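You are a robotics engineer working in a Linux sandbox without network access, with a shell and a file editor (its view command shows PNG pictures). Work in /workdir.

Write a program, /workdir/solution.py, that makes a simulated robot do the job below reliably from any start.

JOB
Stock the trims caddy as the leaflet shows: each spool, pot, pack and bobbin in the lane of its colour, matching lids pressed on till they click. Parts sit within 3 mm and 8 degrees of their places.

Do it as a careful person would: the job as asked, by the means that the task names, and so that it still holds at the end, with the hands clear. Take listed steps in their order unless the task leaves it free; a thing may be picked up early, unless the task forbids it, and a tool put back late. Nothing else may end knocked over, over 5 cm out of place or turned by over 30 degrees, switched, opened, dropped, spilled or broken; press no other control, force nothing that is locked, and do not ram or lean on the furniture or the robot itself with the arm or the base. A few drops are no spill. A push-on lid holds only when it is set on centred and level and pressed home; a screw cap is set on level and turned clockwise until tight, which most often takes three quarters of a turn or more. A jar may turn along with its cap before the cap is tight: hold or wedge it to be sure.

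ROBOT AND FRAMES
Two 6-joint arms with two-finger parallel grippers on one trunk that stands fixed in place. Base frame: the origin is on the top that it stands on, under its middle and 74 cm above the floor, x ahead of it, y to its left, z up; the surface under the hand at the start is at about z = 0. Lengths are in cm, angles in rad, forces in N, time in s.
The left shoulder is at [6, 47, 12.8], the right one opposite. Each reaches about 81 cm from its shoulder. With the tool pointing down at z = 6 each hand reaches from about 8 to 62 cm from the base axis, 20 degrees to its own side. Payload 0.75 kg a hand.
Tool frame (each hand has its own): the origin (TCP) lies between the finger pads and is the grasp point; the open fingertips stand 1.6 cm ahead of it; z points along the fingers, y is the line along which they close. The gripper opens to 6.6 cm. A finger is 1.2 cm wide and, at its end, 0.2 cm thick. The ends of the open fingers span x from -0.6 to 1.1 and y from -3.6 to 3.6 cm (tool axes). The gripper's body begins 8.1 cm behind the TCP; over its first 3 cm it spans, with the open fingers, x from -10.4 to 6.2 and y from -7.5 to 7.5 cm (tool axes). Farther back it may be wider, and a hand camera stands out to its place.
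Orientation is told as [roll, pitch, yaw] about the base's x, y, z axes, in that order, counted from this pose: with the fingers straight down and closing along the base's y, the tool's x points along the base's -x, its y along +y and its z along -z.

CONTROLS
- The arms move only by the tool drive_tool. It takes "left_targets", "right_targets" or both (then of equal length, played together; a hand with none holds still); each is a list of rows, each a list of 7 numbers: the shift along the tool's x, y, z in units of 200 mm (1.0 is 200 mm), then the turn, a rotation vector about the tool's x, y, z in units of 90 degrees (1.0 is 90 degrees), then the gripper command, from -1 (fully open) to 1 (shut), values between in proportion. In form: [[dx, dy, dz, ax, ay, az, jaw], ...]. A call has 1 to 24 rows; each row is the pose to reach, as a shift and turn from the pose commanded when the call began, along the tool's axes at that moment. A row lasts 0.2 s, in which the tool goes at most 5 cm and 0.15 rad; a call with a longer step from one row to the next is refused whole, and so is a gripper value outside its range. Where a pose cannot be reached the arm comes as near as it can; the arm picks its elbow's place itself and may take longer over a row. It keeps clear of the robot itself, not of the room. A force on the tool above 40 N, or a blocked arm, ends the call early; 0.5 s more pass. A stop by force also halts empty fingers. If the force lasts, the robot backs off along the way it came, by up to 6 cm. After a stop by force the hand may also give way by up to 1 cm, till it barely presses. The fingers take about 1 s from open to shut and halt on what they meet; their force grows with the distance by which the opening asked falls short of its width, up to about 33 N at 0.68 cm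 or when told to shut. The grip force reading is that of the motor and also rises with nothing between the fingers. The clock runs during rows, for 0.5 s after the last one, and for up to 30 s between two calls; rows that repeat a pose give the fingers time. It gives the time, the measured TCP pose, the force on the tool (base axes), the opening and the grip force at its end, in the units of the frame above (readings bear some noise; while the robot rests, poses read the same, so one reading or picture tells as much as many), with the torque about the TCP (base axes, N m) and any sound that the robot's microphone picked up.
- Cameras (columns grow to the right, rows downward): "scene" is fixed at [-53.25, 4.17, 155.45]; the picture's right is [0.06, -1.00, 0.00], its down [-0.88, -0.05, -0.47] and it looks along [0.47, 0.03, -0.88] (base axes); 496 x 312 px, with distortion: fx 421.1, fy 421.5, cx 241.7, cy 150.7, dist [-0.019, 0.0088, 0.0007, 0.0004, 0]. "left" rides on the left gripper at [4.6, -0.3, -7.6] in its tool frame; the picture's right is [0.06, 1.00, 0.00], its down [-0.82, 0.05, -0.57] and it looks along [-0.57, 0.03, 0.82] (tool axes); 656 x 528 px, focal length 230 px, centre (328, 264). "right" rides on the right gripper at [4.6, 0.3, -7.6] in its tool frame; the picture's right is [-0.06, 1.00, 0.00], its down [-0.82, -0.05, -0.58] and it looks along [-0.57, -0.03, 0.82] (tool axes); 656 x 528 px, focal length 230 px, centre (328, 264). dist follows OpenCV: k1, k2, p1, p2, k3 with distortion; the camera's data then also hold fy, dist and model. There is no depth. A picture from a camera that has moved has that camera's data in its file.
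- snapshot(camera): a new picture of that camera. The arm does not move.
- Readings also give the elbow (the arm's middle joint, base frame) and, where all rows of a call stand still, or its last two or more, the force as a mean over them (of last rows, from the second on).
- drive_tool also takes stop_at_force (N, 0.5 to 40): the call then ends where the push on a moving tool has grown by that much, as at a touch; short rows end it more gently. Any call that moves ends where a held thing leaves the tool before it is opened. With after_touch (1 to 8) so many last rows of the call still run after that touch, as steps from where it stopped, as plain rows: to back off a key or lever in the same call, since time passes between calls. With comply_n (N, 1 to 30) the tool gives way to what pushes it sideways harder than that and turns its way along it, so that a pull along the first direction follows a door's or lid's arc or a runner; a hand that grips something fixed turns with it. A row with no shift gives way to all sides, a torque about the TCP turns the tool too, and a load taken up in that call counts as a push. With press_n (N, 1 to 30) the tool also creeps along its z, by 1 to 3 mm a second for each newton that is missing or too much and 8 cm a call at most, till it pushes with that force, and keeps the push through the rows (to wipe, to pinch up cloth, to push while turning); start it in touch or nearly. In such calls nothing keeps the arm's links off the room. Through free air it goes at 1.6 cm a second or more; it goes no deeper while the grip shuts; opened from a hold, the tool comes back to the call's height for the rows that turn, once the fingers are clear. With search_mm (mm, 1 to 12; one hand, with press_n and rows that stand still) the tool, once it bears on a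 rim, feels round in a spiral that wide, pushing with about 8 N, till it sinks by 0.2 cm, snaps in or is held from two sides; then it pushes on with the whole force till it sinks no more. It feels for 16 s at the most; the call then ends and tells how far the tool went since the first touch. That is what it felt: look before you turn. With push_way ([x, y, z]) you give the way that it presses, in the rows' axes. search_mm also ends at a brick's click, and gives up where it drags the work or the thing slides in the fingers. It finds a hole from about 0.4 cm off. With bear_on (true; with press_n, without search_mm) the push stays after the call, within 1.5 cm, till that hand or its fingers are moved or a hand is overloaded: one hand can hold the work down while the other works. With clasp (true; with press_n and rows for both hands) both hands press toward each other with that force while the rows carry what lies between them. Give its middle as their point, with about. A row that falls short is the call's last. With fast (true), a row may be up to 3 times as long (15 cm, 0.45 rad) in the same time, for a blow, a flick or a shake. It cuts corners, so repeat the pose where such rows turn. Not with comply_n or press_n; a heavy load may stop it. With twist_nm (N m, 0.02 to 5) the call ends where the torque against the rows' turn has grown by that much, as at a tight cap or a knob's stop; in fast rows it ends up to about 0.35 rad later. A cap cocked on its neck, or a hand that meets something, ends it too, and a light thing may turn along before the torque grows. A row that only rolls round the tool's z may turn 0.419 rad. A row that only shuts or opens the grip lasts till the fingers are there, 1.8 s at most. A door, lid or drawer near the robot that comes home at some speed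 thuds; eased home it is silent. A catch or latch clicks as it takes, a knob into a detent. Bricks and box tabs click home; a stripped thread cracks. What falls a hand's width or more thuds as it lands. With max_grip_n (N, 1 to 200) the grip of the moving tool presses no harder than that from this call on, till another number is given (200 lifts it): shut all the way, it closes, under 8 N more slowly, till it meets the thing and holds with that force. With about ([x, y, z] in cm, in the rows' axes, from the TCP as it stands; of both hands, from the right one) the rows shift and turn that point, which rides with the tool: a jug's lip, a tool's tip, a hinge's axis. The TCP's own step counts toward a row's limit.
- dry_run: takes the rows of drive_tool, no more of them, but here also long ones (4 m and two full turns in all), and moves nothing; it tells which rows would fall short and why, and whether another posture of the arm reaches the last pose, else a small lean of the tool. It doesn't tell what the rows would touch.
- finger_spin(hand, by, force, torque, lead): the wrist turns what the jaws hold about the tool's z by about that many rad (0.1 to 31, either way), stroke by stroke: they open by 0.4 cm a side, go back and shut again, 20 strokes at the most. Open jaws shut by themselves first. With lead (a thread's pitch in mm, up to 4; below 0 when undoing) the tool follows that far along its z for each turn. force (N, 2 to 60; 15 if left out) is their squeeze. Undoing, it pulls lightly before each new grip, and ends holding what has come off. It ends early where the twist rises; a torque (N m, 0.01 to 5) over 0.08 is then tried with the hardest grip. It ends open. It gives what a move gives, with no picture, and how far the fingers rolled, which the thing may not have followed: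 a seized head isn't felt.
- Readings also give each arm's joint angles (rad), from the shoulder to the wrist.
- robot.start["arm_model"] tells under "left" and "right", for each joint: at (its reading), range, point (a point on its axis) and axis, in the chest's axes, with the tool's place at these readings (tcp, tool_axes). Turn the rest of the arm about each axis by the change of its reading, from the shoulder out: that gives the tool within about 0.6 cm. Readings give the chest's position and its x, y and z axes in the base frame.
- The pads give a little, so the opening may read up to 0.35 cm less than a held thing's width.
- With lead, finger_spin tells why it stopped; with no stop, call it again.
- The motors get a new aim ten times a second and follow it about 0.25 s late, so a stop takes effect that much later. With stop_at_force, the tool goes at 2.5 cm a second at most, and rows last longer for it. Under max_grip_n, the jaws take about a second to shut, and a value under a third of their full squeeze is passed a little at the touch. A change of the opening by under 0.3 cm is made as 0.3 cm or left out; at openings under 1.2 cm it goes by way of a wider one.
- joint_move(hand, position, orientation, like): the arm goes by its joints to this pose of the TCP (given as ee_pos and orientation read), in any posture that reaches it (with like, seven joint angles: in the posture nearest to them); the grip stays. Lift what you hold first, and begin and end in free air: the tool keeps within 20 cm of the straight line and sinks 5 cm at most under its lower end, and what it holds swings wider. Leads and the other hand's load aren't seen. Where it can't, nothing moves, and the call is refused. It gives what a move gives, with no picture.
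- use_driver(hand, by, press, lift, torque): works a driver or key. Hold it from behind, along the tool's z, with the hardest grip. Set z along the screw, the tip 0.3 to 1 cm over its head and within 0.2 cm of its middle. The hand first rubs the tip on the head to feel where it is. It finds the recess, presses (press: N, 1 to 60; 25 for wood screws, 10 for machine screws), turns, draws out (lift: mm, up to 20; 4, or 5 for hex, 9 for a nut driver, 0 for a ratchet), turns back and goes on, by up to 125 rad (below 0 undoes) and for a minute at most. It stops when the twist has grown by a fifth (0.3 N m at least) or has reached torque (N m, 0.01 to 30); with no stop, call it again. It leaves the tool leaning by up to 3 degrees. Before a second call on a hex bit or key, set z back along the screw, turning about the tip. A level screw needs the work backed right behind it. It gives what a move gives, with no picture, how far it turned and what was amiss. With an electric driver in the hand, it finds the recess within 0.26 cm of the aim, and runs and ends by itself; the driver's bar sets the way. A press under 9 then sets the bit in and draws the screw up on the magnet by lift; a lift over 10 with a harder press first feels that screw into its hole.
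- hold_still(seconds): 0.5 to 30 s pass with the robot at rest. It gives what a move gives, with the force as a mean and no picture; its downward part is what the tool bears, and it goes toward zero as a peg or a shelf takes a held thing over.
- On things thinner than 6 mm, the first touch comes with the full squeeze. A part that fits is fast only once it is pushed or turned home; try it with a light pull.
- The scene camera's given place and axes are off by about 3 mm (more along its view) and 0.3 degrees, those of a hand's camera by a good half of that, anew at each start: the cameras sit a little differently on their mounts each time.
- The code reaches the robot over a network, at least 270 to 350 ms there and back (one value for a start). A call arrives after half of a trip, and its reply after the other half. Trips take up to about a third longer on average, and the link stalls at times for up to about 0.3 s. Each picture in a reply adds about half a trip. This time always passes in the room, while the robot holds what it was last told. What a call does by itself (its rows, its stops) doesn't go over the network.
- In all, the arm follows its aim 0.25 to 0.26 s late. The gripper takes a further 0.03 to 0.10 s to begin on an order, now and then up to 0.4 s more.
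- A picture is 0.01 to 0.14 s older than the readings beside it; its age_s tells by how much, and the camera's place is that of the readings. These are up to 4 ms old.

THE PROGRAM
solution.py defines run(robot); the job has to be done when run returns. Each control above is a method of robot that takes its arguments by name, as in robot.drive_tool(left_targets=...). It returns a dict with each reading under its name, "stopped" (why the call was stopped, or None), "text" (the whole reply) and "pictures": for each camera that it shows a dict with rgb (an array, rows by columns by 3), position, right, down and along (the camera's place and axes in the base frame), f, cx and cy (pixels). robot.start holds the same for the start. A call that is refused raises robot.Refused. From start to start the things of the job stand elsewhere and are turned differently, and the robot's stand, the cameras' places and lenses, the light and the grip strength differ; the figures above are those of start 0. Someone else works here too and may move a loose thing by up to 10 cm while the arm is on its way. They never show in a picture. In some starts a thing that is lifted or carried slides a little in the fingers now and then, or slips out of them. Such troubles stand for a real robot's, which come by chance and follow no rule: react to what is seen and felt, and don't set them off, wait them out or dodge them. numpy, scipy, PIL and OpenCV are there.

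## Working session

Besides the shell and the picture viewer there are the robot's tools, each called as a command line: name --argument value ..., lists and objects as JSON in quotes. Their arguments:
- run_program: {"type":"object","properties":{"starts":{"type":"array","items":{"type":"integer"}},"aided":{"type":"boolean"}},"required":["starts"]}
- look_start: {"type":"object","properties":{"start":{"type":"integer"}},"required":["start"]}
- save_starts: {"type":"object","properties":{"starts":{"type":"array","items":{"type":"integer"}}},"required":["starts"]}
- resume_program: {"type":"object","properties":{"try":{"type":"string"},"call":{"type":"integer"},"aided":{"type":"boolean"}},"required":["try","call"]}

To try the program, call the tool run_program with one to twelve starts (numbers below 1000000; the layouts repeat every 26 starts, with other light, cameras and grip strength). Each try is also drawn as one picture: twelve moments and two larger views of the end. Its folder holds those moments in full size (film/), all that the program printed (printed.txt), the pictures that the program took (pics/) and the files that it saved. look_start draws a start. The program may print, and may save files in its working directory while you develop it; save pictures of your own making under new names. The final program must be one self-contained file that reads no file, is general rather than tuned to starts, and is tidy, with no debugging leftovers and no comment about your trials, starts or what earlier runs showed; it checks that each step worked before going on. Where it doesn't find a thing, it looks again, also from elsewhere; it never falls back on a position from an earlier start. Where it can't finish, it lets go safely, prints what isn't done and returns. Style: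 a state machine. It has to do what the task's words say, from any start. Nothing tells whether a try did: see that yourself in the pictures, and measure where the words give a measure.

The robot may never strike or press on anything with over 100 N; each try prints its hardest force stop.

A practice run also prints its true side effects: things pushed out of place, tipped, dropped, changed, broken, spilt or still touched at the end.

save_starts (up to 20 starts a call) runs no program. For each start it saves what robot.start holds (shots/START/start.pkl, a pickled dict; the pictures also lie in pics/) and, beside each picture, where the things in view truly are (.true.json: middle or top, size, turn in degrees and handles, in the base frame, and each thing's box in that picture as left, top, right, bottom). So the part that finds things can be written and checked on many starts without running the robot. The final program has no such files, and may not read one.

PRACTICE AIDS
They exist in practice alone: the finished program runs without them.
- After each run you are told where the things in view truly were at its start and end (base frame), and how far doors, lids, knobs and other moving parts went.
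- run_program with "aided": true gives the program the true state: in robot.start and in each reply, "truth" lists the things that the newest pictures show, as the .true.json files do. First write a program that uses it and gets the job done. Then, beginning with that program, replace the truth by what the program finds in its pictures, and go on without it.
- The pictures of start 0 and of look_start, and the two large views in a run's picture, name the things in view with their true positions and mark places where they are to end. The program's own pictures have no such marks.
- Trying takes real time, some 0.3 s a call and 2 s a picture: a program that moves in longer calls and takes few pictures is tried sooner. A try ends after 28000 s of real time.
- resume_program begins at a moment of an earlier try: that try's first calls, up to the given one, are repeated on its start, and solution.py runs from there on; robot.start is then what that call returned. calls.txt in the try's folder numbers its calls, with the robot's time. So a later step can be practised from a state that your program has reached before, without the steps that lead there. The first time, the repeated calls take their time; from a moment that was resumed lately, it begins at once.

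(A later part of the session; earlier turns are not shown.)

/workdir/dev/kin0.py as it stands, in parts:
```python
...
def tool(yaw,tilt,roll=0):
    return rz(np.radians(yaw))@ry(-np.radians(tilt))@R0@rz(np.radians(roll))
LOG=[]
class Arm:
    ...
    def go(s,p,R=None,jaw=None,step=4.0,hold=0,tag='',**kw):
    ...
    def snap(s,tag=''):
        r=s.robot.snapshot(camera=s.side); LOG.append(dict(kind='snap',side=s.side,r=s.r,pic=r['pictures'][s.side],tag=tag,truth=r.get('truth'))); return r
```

View /workdir/v/a.png

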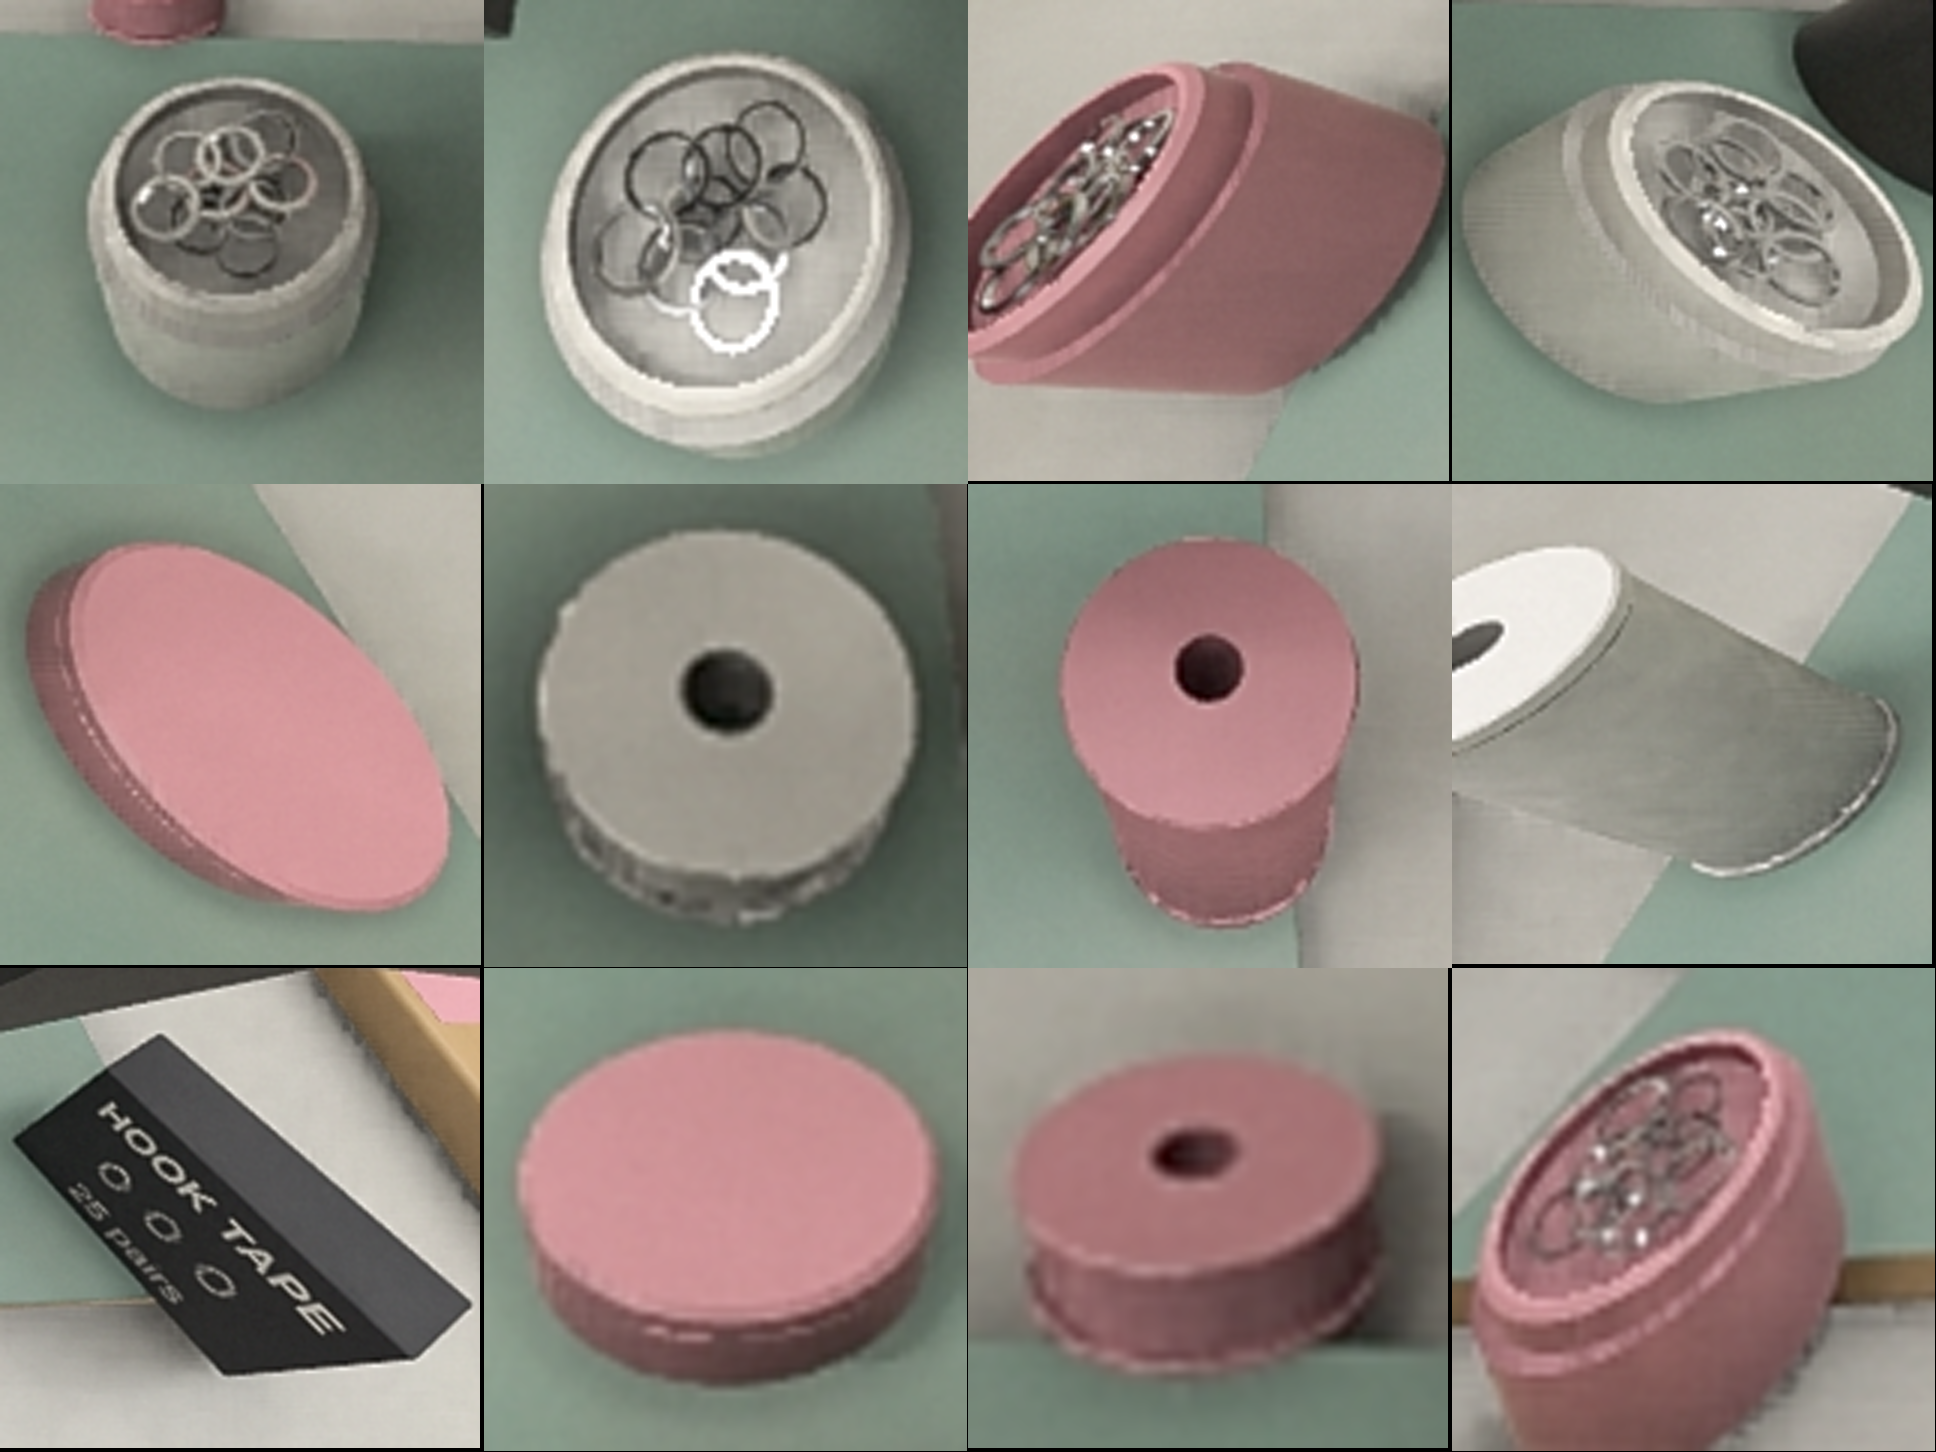

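```bash
cd /workdir; python3 - <<'E'
import cv2,numpy as np,glob
np.set_printoptions(suppress=True,linewidth=170,precision=2)
def st(f):
    im=cv2.imread(f)[...,::-1].astype(np.float32); t=im[:200]; b=cv2.GaussianBlur(t,(0,0),1.5); lg=np.log(b+8)
    a=lg[...,0]-lg[...,1]; bb=lg[...,1]-lg[...,2]; l=lg.mean(2)
    m=(abs(a)<.15)&(abs(bb)<.22)&(l>4.4); g=(a<-.15)
    fin=im[330:400,185:200] if 'left' in f else im[330:400,170:185]
    n=(t-b)[m][:,1]
    return 'tab',np.median(t[m],0),'grn',np.median(t[g],0) if g.any() else 0,'fin',np.median(im[440:480,20:60].reshape(-1,3),0),'noise %.1f'%(1.48*np.median(abs(n)))
for f in sorted(glob.glob('runs/006_start0/pics/*_right.png'))+sorted(glob.glob('runs/007_start4/pics/*_right.png'))[:8]: print(f[-22:],*st(f))
for i in range(0,26):
    print(i,*st(f'shots/{i}/pics/000_{"left" if i%2 else "right"}.png'))
E
```

```text
rt0/pics/000_right.png tab [148. 144. 131.] grn [104. 124. 108.] fin [30. 28. 25.] noise 1.1
rt0/pics/013_right.png tab [186. 182. 168.] grn [125. 148. 130.] fin [132. 127. 117.] noise 1.1
rt0/pics/025_right.png tab [149. 168. 152.] grn [126. 148. 130.] fin [33. 31. 28.] noise 0.9
rt0/pics/027_right.png tab [139. 154. 139.] grn [110. 131. 115.] fin [30. 28. 25.] noise 1.0
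rt0/pics/029_right.png tab [138. 153. 138.] grn [107. 128. 112.] fin [26. 25. 22.] noise 1.0
rt0/pics/032_right.png tab [161. 157. 144.] grn [113. 135. 117.] fin [34. 32. 29.] noise 1.1
rt0/pics/036_right.png tab [158. 157. 142.] grn [110. 129. 114.] fin [29. 28. 25.] noise 0.9
rt4/pics/000_right.png tab [150. 150. 146.] grn [104. 127. 120.] fin [28. 28. 28.] noise 1.2
rt4/pics/004_right.png tab [149. 150. 148.] grn 0 fin [17. 17. 17.] noise 0.8
rt4/pics/006_right.png tab [135. 134. 133.] grn [ 95. 116. 109.] fin [19. 19. 18.] noise 1.2
rt4/pics/009_right.png tab [141. 142. 141.] grn [ 96. 116. 110.] fin [14. 14. 14.] noise 0.8
rt4/pics/011_right.png tab [156. 157. 156.] grn [100. 123. 116.] fin [25. 24. 24.] noise 0.8
rt4/pics/024_right.png tab [151. 152. 150.] grn [ 97. 119. 112.] fin [23. 23. 22.] noise 0.8
rt4/pics/027_right.png tab [144. 142. 139.] grn [ 99. 122. 115.] fin [22. 22. 22.] noise 1.4
rt4/pics/029_right.png tab [160. 162. 161.] grn [ 96. 119. 112.] fin [18. 19. 18.] noise 0.8
0 tab [148. 144. 131.] grn [104. 124. 108.] fin [30. 28. 25.] noise 1.1
1 tab [149. 148. 141.] grn [ 98. 118. 106.] fin [22. 22. 21.] noise 1.4
2 tab [134. 137. 132.] grn [ 97. 120. 111.] fin [25. 26. 25.] noise 1.3
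3 tab [151. 148. 141.] grn [116. 139. 127.] fin [23. 23. 22.] noise 1.9
4 tab [150. 150. 146.] grn [104. 127. 120.] fin [28. 28. 28.] noise 1.2
5 tab [120. 124. 119.] grn [101. 123. 117.] fin [20. 20. 20.] noise 2.5
6 tab [168. 155. 129.] grn 0 fin [38. 34. 28.] noise 1.0
7 tab [115. 123. 118.] grn [ 97. 116. 109.] fin [18. 18. 18.] noise 1.7
8 tab [150. 147. 140.] grn [105. 125. 115.] fin [31. 30. 29.] noise 1.4
9 tab [127. 121. 109.] grn [ 93. 110.  95.] fin [21. 20. 18.] noise 1.2
10 tab [119. 115. 109.] grn [ 88. 104.  96.] fin [26. 24. 22.] noise 1.7
11 tab [159. 158. 149.] grn [104. 126. 113.] fin [20. 20. 19.] noise 1.4
12 tab [166. 162. 147.] grn [116. 139. 122.] fin [33. 31. 28.] noise 1.7
13 tab [137. 134. 127.] grn [ 97.5 117.  106. ] fin [21. 21. 20.] noise 1.1
14 tab [141. 139. 133.] grn [107. 128. 118.] fin [27. 26. 25.] noise 1.6
15 tab [140. 155. 145.] grn [125. 148. 137.] fin [30. 28. 27.] noise 1.1
16 tab [144. 146. 141.] grn [100. 123. 115.] fin [23. 23. 23.] noise 1.8
17 tab [148. 145. 138.] grn [103. 123. 112.] fin [22. 22. 20.] noise 2.2
18 tab [168. 153. 135.] grn 0 fin [39. 34. 31.] noise 1.3
19 tab [187. 184. 177.] grn [142. 170. 157.] fin [31. 31. 30.] noise 1.7
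20 tab [120. 120. 112.] grn [ 88. 107.  97.] fin [25. 25. 23.] noise 2.0
21 tab [145. 157. 130.] grn [121.5 142.5 115.5] fin [29. 27. 22.] noise 1.1
22 tab [168. 168. 165.] grn [122. 148. 141.] fin [38. 38. 39.] noise 1.8
23 tab [143. 132. 115.] grn 0 fin [25. 22. 19.] noise 2.0
24 tab [156. 154. 144.] grn [110. 132. 120.] fin [29. 28. 27.] noise 2.5
25 tab [132. 125. 114.] grn [ 90. 107.  93.] fin [17.  16.  13.5] noise 1.8
```

```bash
cd /workdir; cat dev/kin0.py > solution.py; cat >> solution.py <<'E'
def run(robot):
    A={s:Arm(robot,s) for s in('left','right')}
    for s in A: LOG.append(dict(kind='snap',side=s,r={k:v for k,v in robot.start.items() if k!='pictures'},pic=robot.start['pictures'][s],tag='start',truth=robot.start['truth']))
    cad=[t for t in robot.start['truth'] if t['name']=='trims caddy'][0]['centre']
    A['left'].go([30,36,24],tool(0,0))
    for s,sg in(('right',-1),('left',1)):
        a=A[s]
        for x,y,z,yaw,tilt in[(31,10,21,0,0)]:
            a.go([x,y*sg,z],tool(yaw*sg,tilt)); a.snap('survey')
        for dx,dy,z,yaw,tilt in[(2,4,15,-75,10),(-6,2,14,-25,30),(0,9,16,25,0)]:
            a.go([cad[0]+dx,cad[1]+dy*sg,z],tool(yaw*sg,tilt)); a.snap('calib')
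        for x,y,z,yaw,tilt in[(21,15,21,0,0),(16,27,21,0,-15),(25,37,21,0,0),(36,20,21,0,0),(44,15,21,0,15),(47,28,21,0,15),(46,41,21,0,12),(35,39,21,0,0)]:
            a.go([x,y*sg,z],tool(yaw*sg,tilt)); a.snap('survey')
    pickle.dump([e for e in LOG if e['kind']=='snap'],open('log.pkl','wb'))
E
```

```text
(no output)
```

run_program --starts '[0,1,3,4,6,9,15,17,22,24]' --aided true

```text
start 0: the program ran to its end; ended at 57 s after 49 calls; force stops 0; side effects: none; picture: runs/010_start0/film.png
truly, at the start (base frame, cm): trims caddy middle [25.2, 10.7, 2.9], turned -3.0 degrees; black trims spool middle [42.2, 37.6, 3.7], turned 85.0 degrees; black ring pot middle [41.6, -27.8, 2.5], turned 97.0 degrees; black hook tape pack middle [18.3, 29.8, 2.9], turned 25.0 degrees; black plastic bobbin middle [6.4, -22.8, 0.5], turned -129.0 degrees; pink trims spool middle [32.6, 29.6, 3.7], turned 175.0 degrees; pink ring pot middle [39.2, -8.0, 2.1], turned -69.0 degrees; pink hook tape pack middle [23.7, 49.9, 2.9], turned 160.0 degrees; pink plastic bobbin middle [45.0, -18.7, 0.9], turned 78.0 degrees; white trims spool middle [34.9, 48.8, 3.7], turned 110.0 degrees; white ring pot middle [39.0, -20.2, 2.5], turned 88.0 degrees; white hook tape pack middle [18.8, 40.7, 2.9], turned -140.0 degrees; white plastic bobbin middle [20.1, -28.7, 1.3], turned 114.0 degrees; black pot lid middle [30.5, -20.0, 1.3], turned 88.0 degrees; pink pot lid middle [26.9, -27.8, 1.3], turned 102.0 degrees; white pot lid middle [30.7, -12.8, 1.3], turned 88.0 degrees
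truly, at the end (base frame, cm): trims caddy middle [25.2, 10.7, 2.9], turned -3.0 degrees; black trims spool middle [42.2, 37.6, 3.7], turned 85.0 degrees; black ring pot middle [41.6, -27.8, 2.5], turned 97.0 degrees; black hook tape pack middle [18.3, 29.8, 2.9], turned 25.0 degrees; black plastic bobbin middle [6.4, -22.8, 0.5], turned -129.0 degrees; pink trims spool middle [32.6, 29.6, 3.7], turned 175.0 degrees; pink ring pot middle [39.2, -8.0, 2.1], turned -69.0 degrees; pink hook tape pack middle [23.7, 49.9, 2.9], turned 160.0 degrees; pink plastic bobbin middle [45.0, -18.7, 0.9], turned 78.0 degrees; white trims spool middle [34.9, 48.8, 3.7], turned 110.0 degrees; white ring pot middle [39.0, -20.2, 2.5], turned 88.0 degrees; white hook tape pack middle [18.8, 40.7, 2.9], turned -140.0 degrees; white plastic bobbin middle [20.1, -28.7, 1.3], turned 114.0 degrees; black pot lid middle [30.5, -20.0, 1.3], turned 88.0 degrees; pink pot lid middle [26.9, -27.8, 1.3], turned 102.0 degrees; white pot lid middle [30.7, -12.8, 1.3], turned 88.0 degrees
right  stopped in row 4 (right hand): the arm was blocked; the commanded pose is now the measured one

start 1: the program ran to its end; ended at 59 s after 49 calls; force stops 0; side effects: none; picture: runs/010_start1/film.png
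truly, at the start (base frame, cm): trims caddy middle [27.6, 5.3, 2.9], turned -167.0 degrees; black trims spool middle [37.6, 21.9, 2.9], turned 151.0 degrees; black ring pot middle [48.1, -35.0, 2.2], turned -179.0 degrees; black hook tape pack middle [37.1, 43.7, 2.9], turned -131.0 degrees; black plastic bobbin middle [27.0, -20.2, 1.3], turned -66.0 degrees; pink trims spool middle [44.7, 33.7, 3.7], turned -101.0 degrees; pink ring pot middle [43.0, -11.0, 2.2], turned 95.0 degrees; pink hook tape pack middle [31.7, 31.5, 2.9], turned -103.0 degrees; pink plastic bobbin middle [30.3, -15.4, 1.3], turned -46.0 degrees; white trims spool middle [17.3, 20.9, 1.7], turned -14.0 degrees; white ring pot middle [42.8, -26.4, 2.5], turned 68.0 degrees; white hook tape pack middle [28.4, 40.1, 2.9], turned -145.0 degrees; white plastic bobbin middle [11.5, -25.0, 0.5], turned -86.0 degrees; black pot lid middle [23.9, -14.1, 1.3], turned 34.0 degrees; pink pot lid middle [33.6, -30.5, 1.3], turned 104.0 degrees; white pot lid middle [41.3, -18.2, 1.3], turned 151.0 degrees
truly, at the end (base frame, cm): trims caddy middle [27.6, 5.3, 2.9], turned -167.0 degrees; black trims spool middle [37.6, 21.9, 2.9], turned 151.0 degrees; black ring pot middle [48.1, -35.0, 2.2], turned -179.0 degrees; black hook tape pack middle [37.1, 43.7, 2.9], turned -131.0 degrees; black plastic bobbin middle [27.0, -20.2, 1.3], turned -66.0 degrees; pink trims spool middle [44.7, 33.7, 3.7], turned -101.0 degrees; pink ring pot middle [43.0, -11.0, 2.2], turned 95.0 degrees; pink hook tape pack middle [31.7, 31.5, 2.9], turned -103.0 degrees; pink plastic bobbin middle [30.3, -15.4, 1.3], turned -46.0 degrees; white trims spool middle [17.3, 20.9, 1.7], turned -14.0 degrees; white ring pot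 middle [42.8, -26.4, 2.5], turned 68.0 degrees; white hook tape pack middle [28.4, 40.1, 2.9], turned -145.0 degrees; white plastic bobbin middle [11.5, -25.0, 0.5], turned -86.0 degrees; black pot lid middle [23.9, -14.1, 1.3], turned 34.0 degrees; pink pot lid middle [33.6, -30.5, 1.3], turned 104.0 degrees; white pot lid middle [41.3, -18.2, 1.3], turned 151.0 degrees

start 3: the program ran to its end; ended at 61 s after 49 calls; force stops 0; side effects: none; picture: runs/010_start3/film.png
truly, at the start (base frame, cm): trims caddy middle [32.2, -1.8, 2.9], turned -91.0 degrees; black trims spool middle [47.7, 34.6, 3.7], turned -171.0 degrees; black ring pot middle [45.1, -37.6, 2.5], turned -155.0 degrees; black hook tape pack middle [33.9, 43.5, 0.8], turned -178.0 degrees; black plastic bobbin middle [21.2, -27.2, 1.0], turned 57.0 degrees; pink trims spool middle [24.1, 15.5, 2.9], turned -101.0 degrees; pink ring pot middle [44.0, -20.8, 2.5], turned 90.0 degrees; pink hook tape pack middle [32.2, 25.2, 2.9], turned 161.0 degrees; pink plastic bobbin middle [21.6, -21.4, 1.2], turned -175.0 degrees; white trims spool middle [40.4, 15.3, 1.7], turned 159.0 degrees; white ring pot middle [28.4, -18.8, 2.5], turned 41.0 degrees; white hook tape pack middle [24.4, 35.4, 2.9], turned 176.0 degrees; white plastic bobbin middle [22.1, -41.0, 0.5], turned -165.0 degrees; black pot lid middle [43.3, -30.8, 1.3], turned -148.0 degrees; pink pot lid middle [33.1, -27.7, 1.3], turned 175.0 degrees; white pot lid middle [35.5, -20.8, 1.3], turned 90.0 degrees
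truly, at the end (base frame, cm): trims caddy middle [32.2, -1.8, 2.9], turned -91.0 degrees; black trims spool middle [47.7, 34.6, 3.7], turned -171.0 degrees; black ring pot middle [45.1, -37.6, 2.5], turned -155.0 degrees; black hook tape pack middle [33.9, 43.5, 0.8], turned -178.0 degrees; pink hook tape pack middle [32.2, 25.2, 2.9], turned 161.0 degrees; white trims spool middle [40.4, 15.3, 1.7], turned 159.0 degrees; white ring pot middle [28.4, -18.8, 2.5], turned 41.0 degrees; white hook tape pack middle [24.4, 35.4, 2.9], turned 176.0 degrees; white plastic bobbin middle [22.1, -41.0, 0.5], turned -165.0 degrees; black pot lid middle [43.3, -30.8, 1.3], turned -148.0 degrees; pink pot lid middle [33.1, -27.7, 1.3], turned 175.0 degrees; white pot lid middle [35.5, -20.8, 1.3], turned 90.0 degrees; spool board middle [35.5, 29.5, 0.4], turned -90.0 degrees; pot board middle [35.5, -28.0, 0.4], turned -90.0 degrees; pink sleep shorts middle [33.9, 56.0, 3.2], its own corners (two of the hem, then the upper outer ends) [[37.9, 60.9, 0.1], [26.9, 58.9, 0.1], [25.2, 61.2, 2.5], [38.2, 65.2, 0.5]], the middle of its top edge [25.4, 56.8, 4.5], 19% lying open; clamp frame middle [44.2, 44.5, -16.3], turned -90.0 degrees

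start 4: the program ran to its end; ended at 61 s after 49 calls; force stops 0; side effects: none; picture: runs/010_start4/film.png
truly, at the start (base frame, cm): trims caddy middle [31.8, -0.8, 2.9], turned -92.0 degrees; black trims spool middle [33.5, 18.9, 3.7], turned -125.0 degrees; black ring pot middle [50.4, -44.4, 2.1], turned -11.0 degrees; black hook tape pack middle [48.6, 11.8, 2.6], turned -66.0 degrees; black plastic bobbin middle [22.2, -39.7, 1.3], turned 9.0 degrees; pink trims spool middle [47.4, 31.2, 3.7], turned -98.0 degrees; pink ring pot middle [44.5, -19.1, 1.7], turned 114.0 degrees; pink hook tape pack middle [25.8, 22.1, 2.9], turned 106.0 degrees; pink plastic bobbin middle [26.7, -22.5, 1.3], turned 167.0 degrees; white trims spool middle [53.3, 20.8, 1.7], turned 84.0 degrees; white ring pot middle [50.4, -33.9, 2.1], turned 112.0 degrees; white hook tape pack middle [32.7, 34.3, 2.9], turned -111.0 degrees; white plastic bobbin middle [30.0, -34.1, 1.3], turned 135.0 degrees; black pot lid middle [36.5, -35.6, 1.3], turned -149.0 degrees; pink pot lid middle [37.1, -43.9, 1.3], turned -105.0 degrees; white pot lid middle [32.0, -23.5, 1.3], turned 171.0 degrees
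truly, at the end (base frame, cm): trims caddy middle [31.8, -0.8, 2.9], turned -92.0 degrees; black trims spool middle [33.5, 18.9, 3.7], turned -125.0 degrees; black ring pot middle [50.4, -44.4, 2.1], turned -11.0 degrees; black plastic bobbin middle [22.2, -39.7, 1.3], turned 9.0 degrees; pink trims spool middle [47.4, 31.2, 3.7], turned -98.0 degrees; pink ring pot middle [44.5, -19.1, 1.7], turned 114.0 degrees; pink hook tape pack middle [25.8, 22.1, 2.9], turned 106.0 degrees; pink plastic bobbin middle [26.7, -22.5, 1.3], turned 167.0 degrees; white ring pot middle [50.4, -33.9, 2.1], turned 112.0 degrees; white hook tape pack middle [32.7, 34.3, 2.9], turned -111.0 degrees; white plastic bobbin middle [30.0, -34.1, 1.3], turned 135.0 degrees; black pot lid middle [36.5, -35.6, 1.3], turned -149.0 degrees; pink pot lid middle [37.1, -43.9, 1.3], turned -105.0 degrees; white pot lid middle [32.0, -23.5, 1.3], turned 171.0 degrees; pot board middle [35.5, -33.0, 0.4], turned -90.0 degrees; pink sleep shorts middle [33.9, 51.0, 3.2], its own corners (two of the hem, then the upper outer ends) [[37.9, 55.9, 0.1], [26.9, 53.9, 0.1], [25.2, 56.2, 2.5], [38.2, 60.2, 0.5]], the middle of its top edge [25.4, 51.9, 4.5], 19% lying open

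start 6: the program ran to its end; ended at 62 s after 49 calls; force stops 0; side effects: none; picture: runs/010_start6/film.png
truly, at the start (base frame, cm): trims caddy middle [24.4, 5.9, 2.9], turned 159.0 degrees; black trims spool middle [35.9, 35.7, 3.7], turned 172.0 degrees; black ring pot middle [29.9, -12.6, 2.5], turned 167.0 degrees; black hook tape pack middle [48.9, 37.7, 2.9], turned 17.0 degrees; black plastic bobbin middle [22.9, -26.8, 1.3], turned 4.0 degrees; pink trims spool middle [41.9, 36.9, 3.7], turned -80.0 degrees; pink ring pot middle [44.0, -15.8, 2.5], turned 90.0 degrees; pink hook tape pack middle [32.5, 44.7, 2.9], turned -43.0 degrees; pink plastic bobbin middle [24.0, -11.7, 1.2], turned -118.0 degrees; white trims spool middle [41.5, 26.9, 3.7], turned -42.0 degrees; white ring pot middle [44.0, -23.0, 2.5], turned 90.0 degrees; white hook tape pack middle [24.1, 37.2, 2.9], turned 138.0 degrees; white plastic bobbin middle [31.2, -35.4, 0.5], turned 162.0 degrees; black pot lid middle [21.3, -18.6, 1.1], turned -23.0 degrees; pink pot lid middle [31.9, -25.8, 1.3], turned -33.0 degrees; white pot lid middle [35.5, -15.8, 1.3], turned 90.0 degrees
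truly, at the end (base frame, cm): trims caddy middle [24.4, 5.9, 2.9], turned 159.0 degrees; black trims spool middle [35.9, 35.7, 3.7], turned 172.0 degrees; black ring pot middle [29.9, -12.6, 2.5], turned 167.0 degrees; black hook tape pack middle [48.9, 37.7, 2.9], turned 17.0 degrees; pink trims spool middle [41.9, 36.9, 3.7], turned -80.0 degrees; pink ring pot middle [44.0, -15.8, 2.5], turned 90.0 degrees; pink hook tape pack middle [32.5, 44.7, 2.9], turned -43.0 degrees; pink plastic bobbin middle [24.0, -11.7, 1.2], turned -118.0 degrees; white trims spool middle [41.5, 26.9, 3.7], turned -42.0 degrees; white ring pot middle [44.0, -23.0, 2.5], turned 90.0 degrees; white hook tape pack middle [24.1, 37.2, 2.9], turned 138.0 degrees; white plastic bobbin middle [31.2, -35.4, 0.5], turned 162.0 degrees; black pot lid middle [21.3, -18.6, 1.1], turned -23.0 degrees; pink pot lid middle [31.9, -25.8, 1.3], turned -33.0 degrees; white pot lid middle [35.5, -15.8, 1.3], turned 90.0 degrees; spool board middle [35.6, 35.0, 0.4], turned -88.0 degrees

start 9: the program ran to its end; ended at 58 s after 49 calls; force stops 0; side effects: none; picture: runs/010_start9/film.png
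truly, at the start (base frame, cm): trims caddy middle [33.2, 0.1, 2.9], turned -92.0 degrees; black trims spool middle [53.4, 27.6, 1.7], turned -93.0 degrees; black hook tape pack middle [35.7, 31.2, 2.9], turned -72.0 degrees; black plastic bobbin middle [18.2, -29.8, 0.5], turned 96.0 degrees; pink trims spool middle [31.5, 14.5, 2.8], turned -174.0 degrees; pink ring pot middle [42.6, -17.4, 2.5], turned 173.0 degrees; pink hook tape pack middle [24.8, 28.4, 2.9], turned 174.0 degrees; pink plastic bobbin middle [23.9, -22.5, 1.3], turned 154.0 degrees; white trims spool middle [25.3, 21.4, 3.7], turned -48.0 degrees; white ring pot middle [47.0, -25.2, 2.5], turned -18.0 degrees; white hook tape pack middle [33.6, 43.5, 1.4], turned 143.0 degrees; white plastic bobbin middle [23.3, -36.6, 1.3], turned 141.0 degrees; black pot lid middle [36.3, -28.0, 1.3], turned 89.0 degrees; pink pot lid middle [36.1, -35.2, 1.3], turned 89.0 degrees; white pot lid middle [36.4, -20.8, 1.3], turned 89.0 degrees; pot board middle [36.3, -28.0, 0.4], turned -91.0 degrees
truly, at the end (base frame, cm): trims caddy middle [33.2, 0.1, 2.9], turned -92.0 degrees; black trims spool middle [53.4, 27.6, 1.7], turned -93.0 degrees; black ring pot middle [50.7, -35.0, 2.2], turned 156.0 degrees; black hook tape pack middle [35.7, 31.2, 2.9], turned -72.0 degrees; black plastic bobbin middle [18.2, -29.8, 0.5], turned 96.0 degrees; pink trims spool middle [31.5, 14.5, 2.8], turned -174.0 degrees; pink ring pot middle [42.6, -17.4, 2.5], turned 173.0 degrees; pink hook tape pack middle [24.8, 28.4, 2.9], turned 174.0 degrees; pink plastic bobbin middle [23.9, -22.5, 1.3], turned 154.0 degrees; white trims spool middle [25.3, 21.4, 3.7], turned -48.0 degrees; white ring pot middle [47.0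, -25.2, 2.5], turned -18.0 degrees; white hook tape pack middle [33.6, 43.5, 1.4], turned 143.0 degrees; white plastic bobbin middle [23.3, -36.6, 1.3], turned 141.0 degrees; black pot lid middle [36.3, -28.0, 1.3], turned 89.0 degrees; pink pot lid middle [36.1, -35.2, 1.3], turned 89.0 degrees; white pot lid middle [36.4, -20.8, 1.3], turned 89.0 degrees

start 15: the program ran to its end; ended at 59 s after 49 calls; force stops 0; side effects: none; picture: runs/010_start15/film.png
truly, at the start (base frame, cm): trims caddy middle [31.8, -0.4, 2.9], turned -87.0 degrees; black trims spool middle [36.7, 27.2, 3.7], turned 38.0 degrees; black ring pot middle [37.7, -39.6, 2.5], turned 104.0 degrees; black hook tape pack middle [34.8, 16.0, 2.1], turned 157.0 degrees; black plastic bobbin middle [21.0, -37.9, 1.3], turned 116.0 degrees; pink trims spool middle [46.9, 27.3, 3.7], turned -146.0 degrees; pink ring pot middle [43.2, -22.3, 2.5], turned 83.0 degrees; pink hook tape pack middle [29.3, 43.9, 1.0], turned -21.0 degrees; pink plastic bobbin middle [29.5, -18.2, 1.3], turned -114.0 degrees; white trims spool middle [38.5, 37.7, 3.7], turned -125.0 degrees; white ring pot middle [20.4, -17.4, 2.1], turned -87.0 degrees; white hook tape pack middle [27.6, 32.0, 2.9], turned 23.0 degrees; white plastic bobbin middle [25.7, -32.1, 1.3], turned -105.0 degrees; black pot lid middle [47.3, -36.7, 1.1], turned 161.0 degrees; pink pot lid middle [33.6, -27.1, 1.3], turned -81.0 degrees; white pot lid middle [36.6, -20.9, 1.3], turned 159.0 degrees
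truly, at the end (base frame, cm): trims caddy middle [31.8, -0.4, 2.9], turned -87.0 degrees; black trims spool middle [36.7, 27.2, 3.7], turned 38.0 degrees; black ring pot middle [37.7, -39.6, 2.5], turned 104.0 degrees; black hook tape pack middle [34.8, 16.0, 2.1], turned 157.0 degrees; black plastic bobbin middle [21.0, -37.9, 1.3], turned 116.0 degrees; pink trims spool middle [46.9, 27.3, 3.7], turned -146.0 degrees; pink ring pot middle [43.2, -22.3, 2.5], turned 83.0 degrees; pink hook tape pack middle [29.3, 43.9, 1.0], turned -21.0 degrees; pink plastic bobbin middle [29.5, -18.2, 1.3], turned -114.0 degrees; white trims spool middle [38.5, 37.7, 3.7], turned -125.0 degrees; white ring pot middle [20.4, -17.4, 2.1], turned -87.0 degrees; white hook tape pack middle [27.6, 32.0, 2.9], turned 23.0 degrees; white plastic bobbin middle [25.7, -32.1, 1.3], turned -105.0 degrees; black pot lid middle [47.3, -36.7, 1.1], turned 161.0 degrees; pink pot lid middle [33.6, -27.1, 1.3], turned -81.0 degrees; white pot lid middle [36.6, -20.9, 1.3], turned 159.0 degrees

start 17: the program ran to its end; ended at 60 s after 49 calls; force stops 0; side effects: none; picture: runs/010_start17/film.png
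truly, at the start (base frame, cm): trims caddy middle [29.2, 1.8, 2.9], turned 149.0 degrees; black trims spool middle [53.3, 28.1, 1.7], turned -93.0 degrees; black ring pot middle [50.5, -28.2, 2.1], turned -175.0 degrees; black hook tape pack middle [44.4, 44.9, 0.8], turned 21.0 degrees; black plastic bobbin middle [22.2, -31.2, 1.3], turned 6.0 degrees; pink trims spool middle [26.8, 20.8, 3.7], turned 177.0 degrees; pink ring pot middle [44.0, -20.8, 2.5], turned 90.0 degrees; pink hook tape pack middle [30.7, 43.4, 0.8], turned 8.0 degrees; pink plastic bobbin middle [48.6, -19.1, 1.3], turned 98.0 degrees; white trims spool middle [40.6, 27.7, 3.7], turned 180.0 degrees; white ring pot middle [45.3, -40.4, 2.1], turned 116.0 degrees; white hook tape pack middle [24.7, 42.0, 2.6], turned 91.0 degrees; white plastic bobbin middle [24.7, -37.8, 1.3], turned -31.0 degrees; black pot lid middle [27.9, -20.3, 1.3], turned -116.0 degrees; pink pot lid middle [33.4, -35.4, 1.3], turned 63.0 degrees; white pot lid middle [34.9, -17.8, 1.3], turned -108.0 degrees
truly, at the end (base frame, cm): trims caddy middle [29.2, 1.8, 2.9], turned 149.0 degrees; black trims spool middle [53.3, 28.1, 1.7], turned -93.0 degrees; black ring pot middle [50.5, -28.2, 2.1], turned -175.0 degrees; black hook tape pack middle [44.4, 44.9, 0.8], turned 21.0 degrees; pink trims spool middle [26.8, 20.8, 3.7], turned 177.0 degrees; pink ring pot middle [44.0, -20.8, 2.5], turned 90.0 degrees; pink hook tape pack middle [30.7, 43.4, 0.8], turned 8.0 degrees; white trims spool middle [40.6, 27.7, 3.7], turned 180.0 degrees; white ring pot middle [45.3, -40.4, 2.1], turned 116.0 degrees; white hook tape pack middle [24.7, 42.0, 2.6], turned 91.0 degrees; white plastic bobbin middle [24.7,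 -37.8, 1.3], turned -31.0 degrees; black pot lid middle [27.9, -20.3, 1.3], turned -116.0 degrees; pink pot lid middle [33.4, -35.4, 1.3], turned 63.0 degrees; white pot lid middle [34.9, -17.8, 1.3], turned -108.0 degrees; spool board middle [35.5, 29.5, 0.4], turned -90.0 degrees; pot board middle [35.5, -28.0, 0.4], turned -90.0 degrees

start 22: the program ran to its end; ended at 59 s after 49 calls; force stops 0; side effects: none; picture: runs/010_start22/film.png
truly, at the start (base frame, cm): trims caddy middle [26.0, -0.2, 2.9], turned 1.0 degrees; black trims spool middle [26.3, 20.6, 3.7], turned -164.0 degrees; black ring pot middle [41.3, -28.9, 2.5], turned -60.0 degrees; black hook tape pack middle [43.7, 15.0, 2.1], turned 123.0 degrees; black plastic bobbin middle [17.0, -34.6, 0.5], turned 108.0 degrees; pink trims spool middle [44.5, 43.1, 2.9], turned 95.0 degrees; pink ring pot middle [43.9, -21.8, 2.5], turned 91.0 degrees; pink hook tape pack middle [24.1, 27.3, 2.9], turned -161.0 degrees; pink plastic bobbin middle [45.7, -16.9, 0.9], turned 179.0 degrees; white trims spool middle [33.9, 36.0, 3.7], turned 60.0 degrees; white ring pot middle [37.4, -37.7, 2.5], turned -176.0 degrees; white hook tape pack middle [24.9, 44.0, 0.9], turned 145.0 degrees; white plastic bobbin middle [21.3, -28.2, 1.0], turned 155.0 degrees; pink pot lid middle [21.5, -18.8, 1.0], turned 77.0 degrees; white pot lid middle [36.4, -17.8, 1.2], turned -58.0 degrees; pot board middle [35.5, -29.2, 0.4], turned -89.0 degrees
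truly, at the end (base frame, cm): trims caddy middle [26.0, -0.2, 2.9], turned 1.0 degrees; black trims spool middle [26.3, 20.6, 3.7], turned -164.0 degrees; black ring pot middle [41.3, -28.9, 2.5], turned -60.0 degrees; black hook tape pack middle [43.7, 15.0, 2.1], turned 123.0 degrees; black plastic bobbin middle [17.0, -34.6, 0.5], turned 108.0 degrees; pink trims spool middle [44.5, 43.1, 2.9], turned 95.0 degrees; pink ring pot middle [43.9, -21.8, 2.5], turned 91.0 degrees; pink hook tape pack middle [24.1, 27.3, 2.9], turned -161.0 degrees; white trims spool middle [33.9, 36.0, 3.7], turned 60.0 degrees; white ring pot middle [37.4, -37.7, 2.5], turned -176.0 degrees; white hook tape pack middle [24.9, 44.0, 0.9], turned 145.0 degrees; white plastic bobbin middle [21.3, -28.2, 1.0], turned 155.0 degrees; black pot lid middle [49.8, -37.7, 1.2], turned -96.0 degrees; pink pot lid middle [21.5, -18.8, 1.0], turned 77.0 degrees; white pot lid middle [36.4, -17.8, 1.2], turned -58.0 degrees; spool board middle [35.5, 29.5, 0.4], turned -90.0 degrees

start 24: the program ran to its end; ended at 58 s after 49 calls; force stops 0; side effects: none; picture: runs/010_start24/film.png
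truly, at the start (base frame, cm): trims caddy middle [34.3, -9.0, 2.9], turned -82.0 degrees; black trims spool middle [48.7, 34.6, 1.7], turned -8.0 degrees; black ring pot middle [44.0, -45.2, 2.5], turned 90.0 degrees; black hook tape pack middle [39.8, 13.7, 2.9], turned -107.0 degrees; black plastic bobbin middle [24.9, -49.7, 1.0], turned 34.0 degrees; pink trims spool middle [25.9, 11.6, 3.7], turned 163.0 degrees; pink ring pot middle [37.9, -33.5, 2.5], turned -98.0 degrees; pink hook tape pack middle [23.9, 18.2, 2.9], turned -165.0 degrees; pink plastic bobbin middle [27.8, -33.5, 1.3], turned 53.0 degrees; white trims spool middle [32.3, 10.1, 3.7], turned -144.0 degrees; white ring pot middle [44.7, -39.1, 2.5], turned -74.0 degrees; white hook tape pack middle [31.9, 24.7, 2.9], turned -53.0 degrees; white plastic bobbin middle [28.9, -39.6, 1.3], turned -169.0 degrees; black pot lid middle [34.4, -42.2, 1.3], turned -27.0 degrees; pink pot lid middle [37.5, -49.5, 1.2], turned -156.0 degrees; white pot lid middle [34.9, -26.5, 1.2], turned -3.0 degrees
truly, at the end (base frame, cm): trims caddy middle [34.3, -9.0, 2.9], turned -82.0 degrees; black trims spool middle [48.7, 34.6, 1.7], turned -8.0 degrees; black ring pot middle [44.0, -45.2, 2.5], turned 90.0 degrees; black hook tape pack middle [39.8, 13.7, 2.9], turned -107.0 degrees; black plastic bobbin middle [24.9, -49.7, 1.0], turned 34.0 degrees; pink trims spool middle [25.9, 11.6, 3.7], turned 163.0 degrees; pink ring pot middle [37.9, -33.5, 2.5], turned -98.0 degrees; pink hook tape pack middle [23.9, 18.2, 2.9], turned -165.0 degrees; pink plastic bobbin middle [27.8, -33.5, 1.3], turned 53.0 degrees; white trims spool middle [32.3, 10.1, 3.7], turned -144.0 degrees; white ring pot middle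 [44.7, -39.1, 2.5], turned -74.0 degrees; white hook tape pack middle [31.9, 24.7, 2.9], turned -53.0 degrees; white plastic bobbin middle [28.9, -39.6, 1.3], turned -169.0 degrees; black pot lid middle [34.4, -42.2, 1.3], turned -27.0 degrees; pink pot lid middle [37.5, -49.5, 1.2], turned -156.0 degrees; white pot lid middle [34.9, -26.5, 1.2], turned -3.0 degrees
```

```bash
cd /workdir
python3 - <<'E'
import sys; sys.path.insert(0,'dev')
from kin0 import *
L=pickle.load(open('runs/010_start0/log.pkl','rb'))
for e in L[:15]:
    s=e['side']; print(s,e['tag'],e['r'][s+'_ee_pos'],e['r'][s+'_orientation'],e['r']['stopped'],e['r'][s+'_wrist_force'])
E
```

```text
left start [39.52, 33.88, 24.1] [0.007, 0.014, -0.002] None [-0.1, -0.1, 0.0]
right start [34.27, -8.25, 21.58] [-0.014, 0.01, 0.005] None [-0.1, 0.1, -0.5]
right survey [31.12, -9.86, 20.69] [-0.009, 0.005, 0.003] None [3.0, 5.7, 1.5]
right calib [27.18, 6.5, 15.11] [-0.007, -0.17, 1.307] None [-2.7, -9.2, -2.6]
right calib [19.06, 8.68, 13.98] [-0.002, -0.529, 0.443] None [0.8, -7.1, -0.5]
right calib [25.13, 1.81, 16.04] [0.002, -0.009, -0.433] None [-2.0, -7.6, -1.6]
right survey [20.8, -14.83, 21.09] [-0.002, -0.007, -0.002] None [2.1, 4.5, 1.1]
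right survey [16.12, -26.66, 20.88] [0.003, 0.248, -0.001] None [1.2, 2.9, 0.7]
right survey [21.77, -33.21, 20.71] [0.005, 0.105, 0.01] stopped in row 4 (right hand): the arm was blocked; the commanded pose is now the measured one [-1.8, -2.4, -1.2]
right survey [32.4, -16.01, 19.55] [-0.002, 0.112, 0.017] None [-3.1, -4.0, -1.8]
right survey [40.07, -10.83, 18.64] [-0.007, -0.138, 0.016] None [-4.3, -5.4, -2.0]
right survey [43.55, -23.36, 17.57] [-0.01, -0.132, 0.014] None [4.4, 3.6, 1.3]
right survey [42.68, -36.27, 17.87] [0.005, -0.089, 0.012] None [4.9, 1.0, 0.4]
right survey [31.88, -34.92, 19.34] [0.0, 0.112, 0.014] None [3.7, 1.4, 0.1]
left survey [31.13, 10.19, 20.14] [0.012, 0.004, -0.005] None [-3.0, 4.5, -2.4]
```

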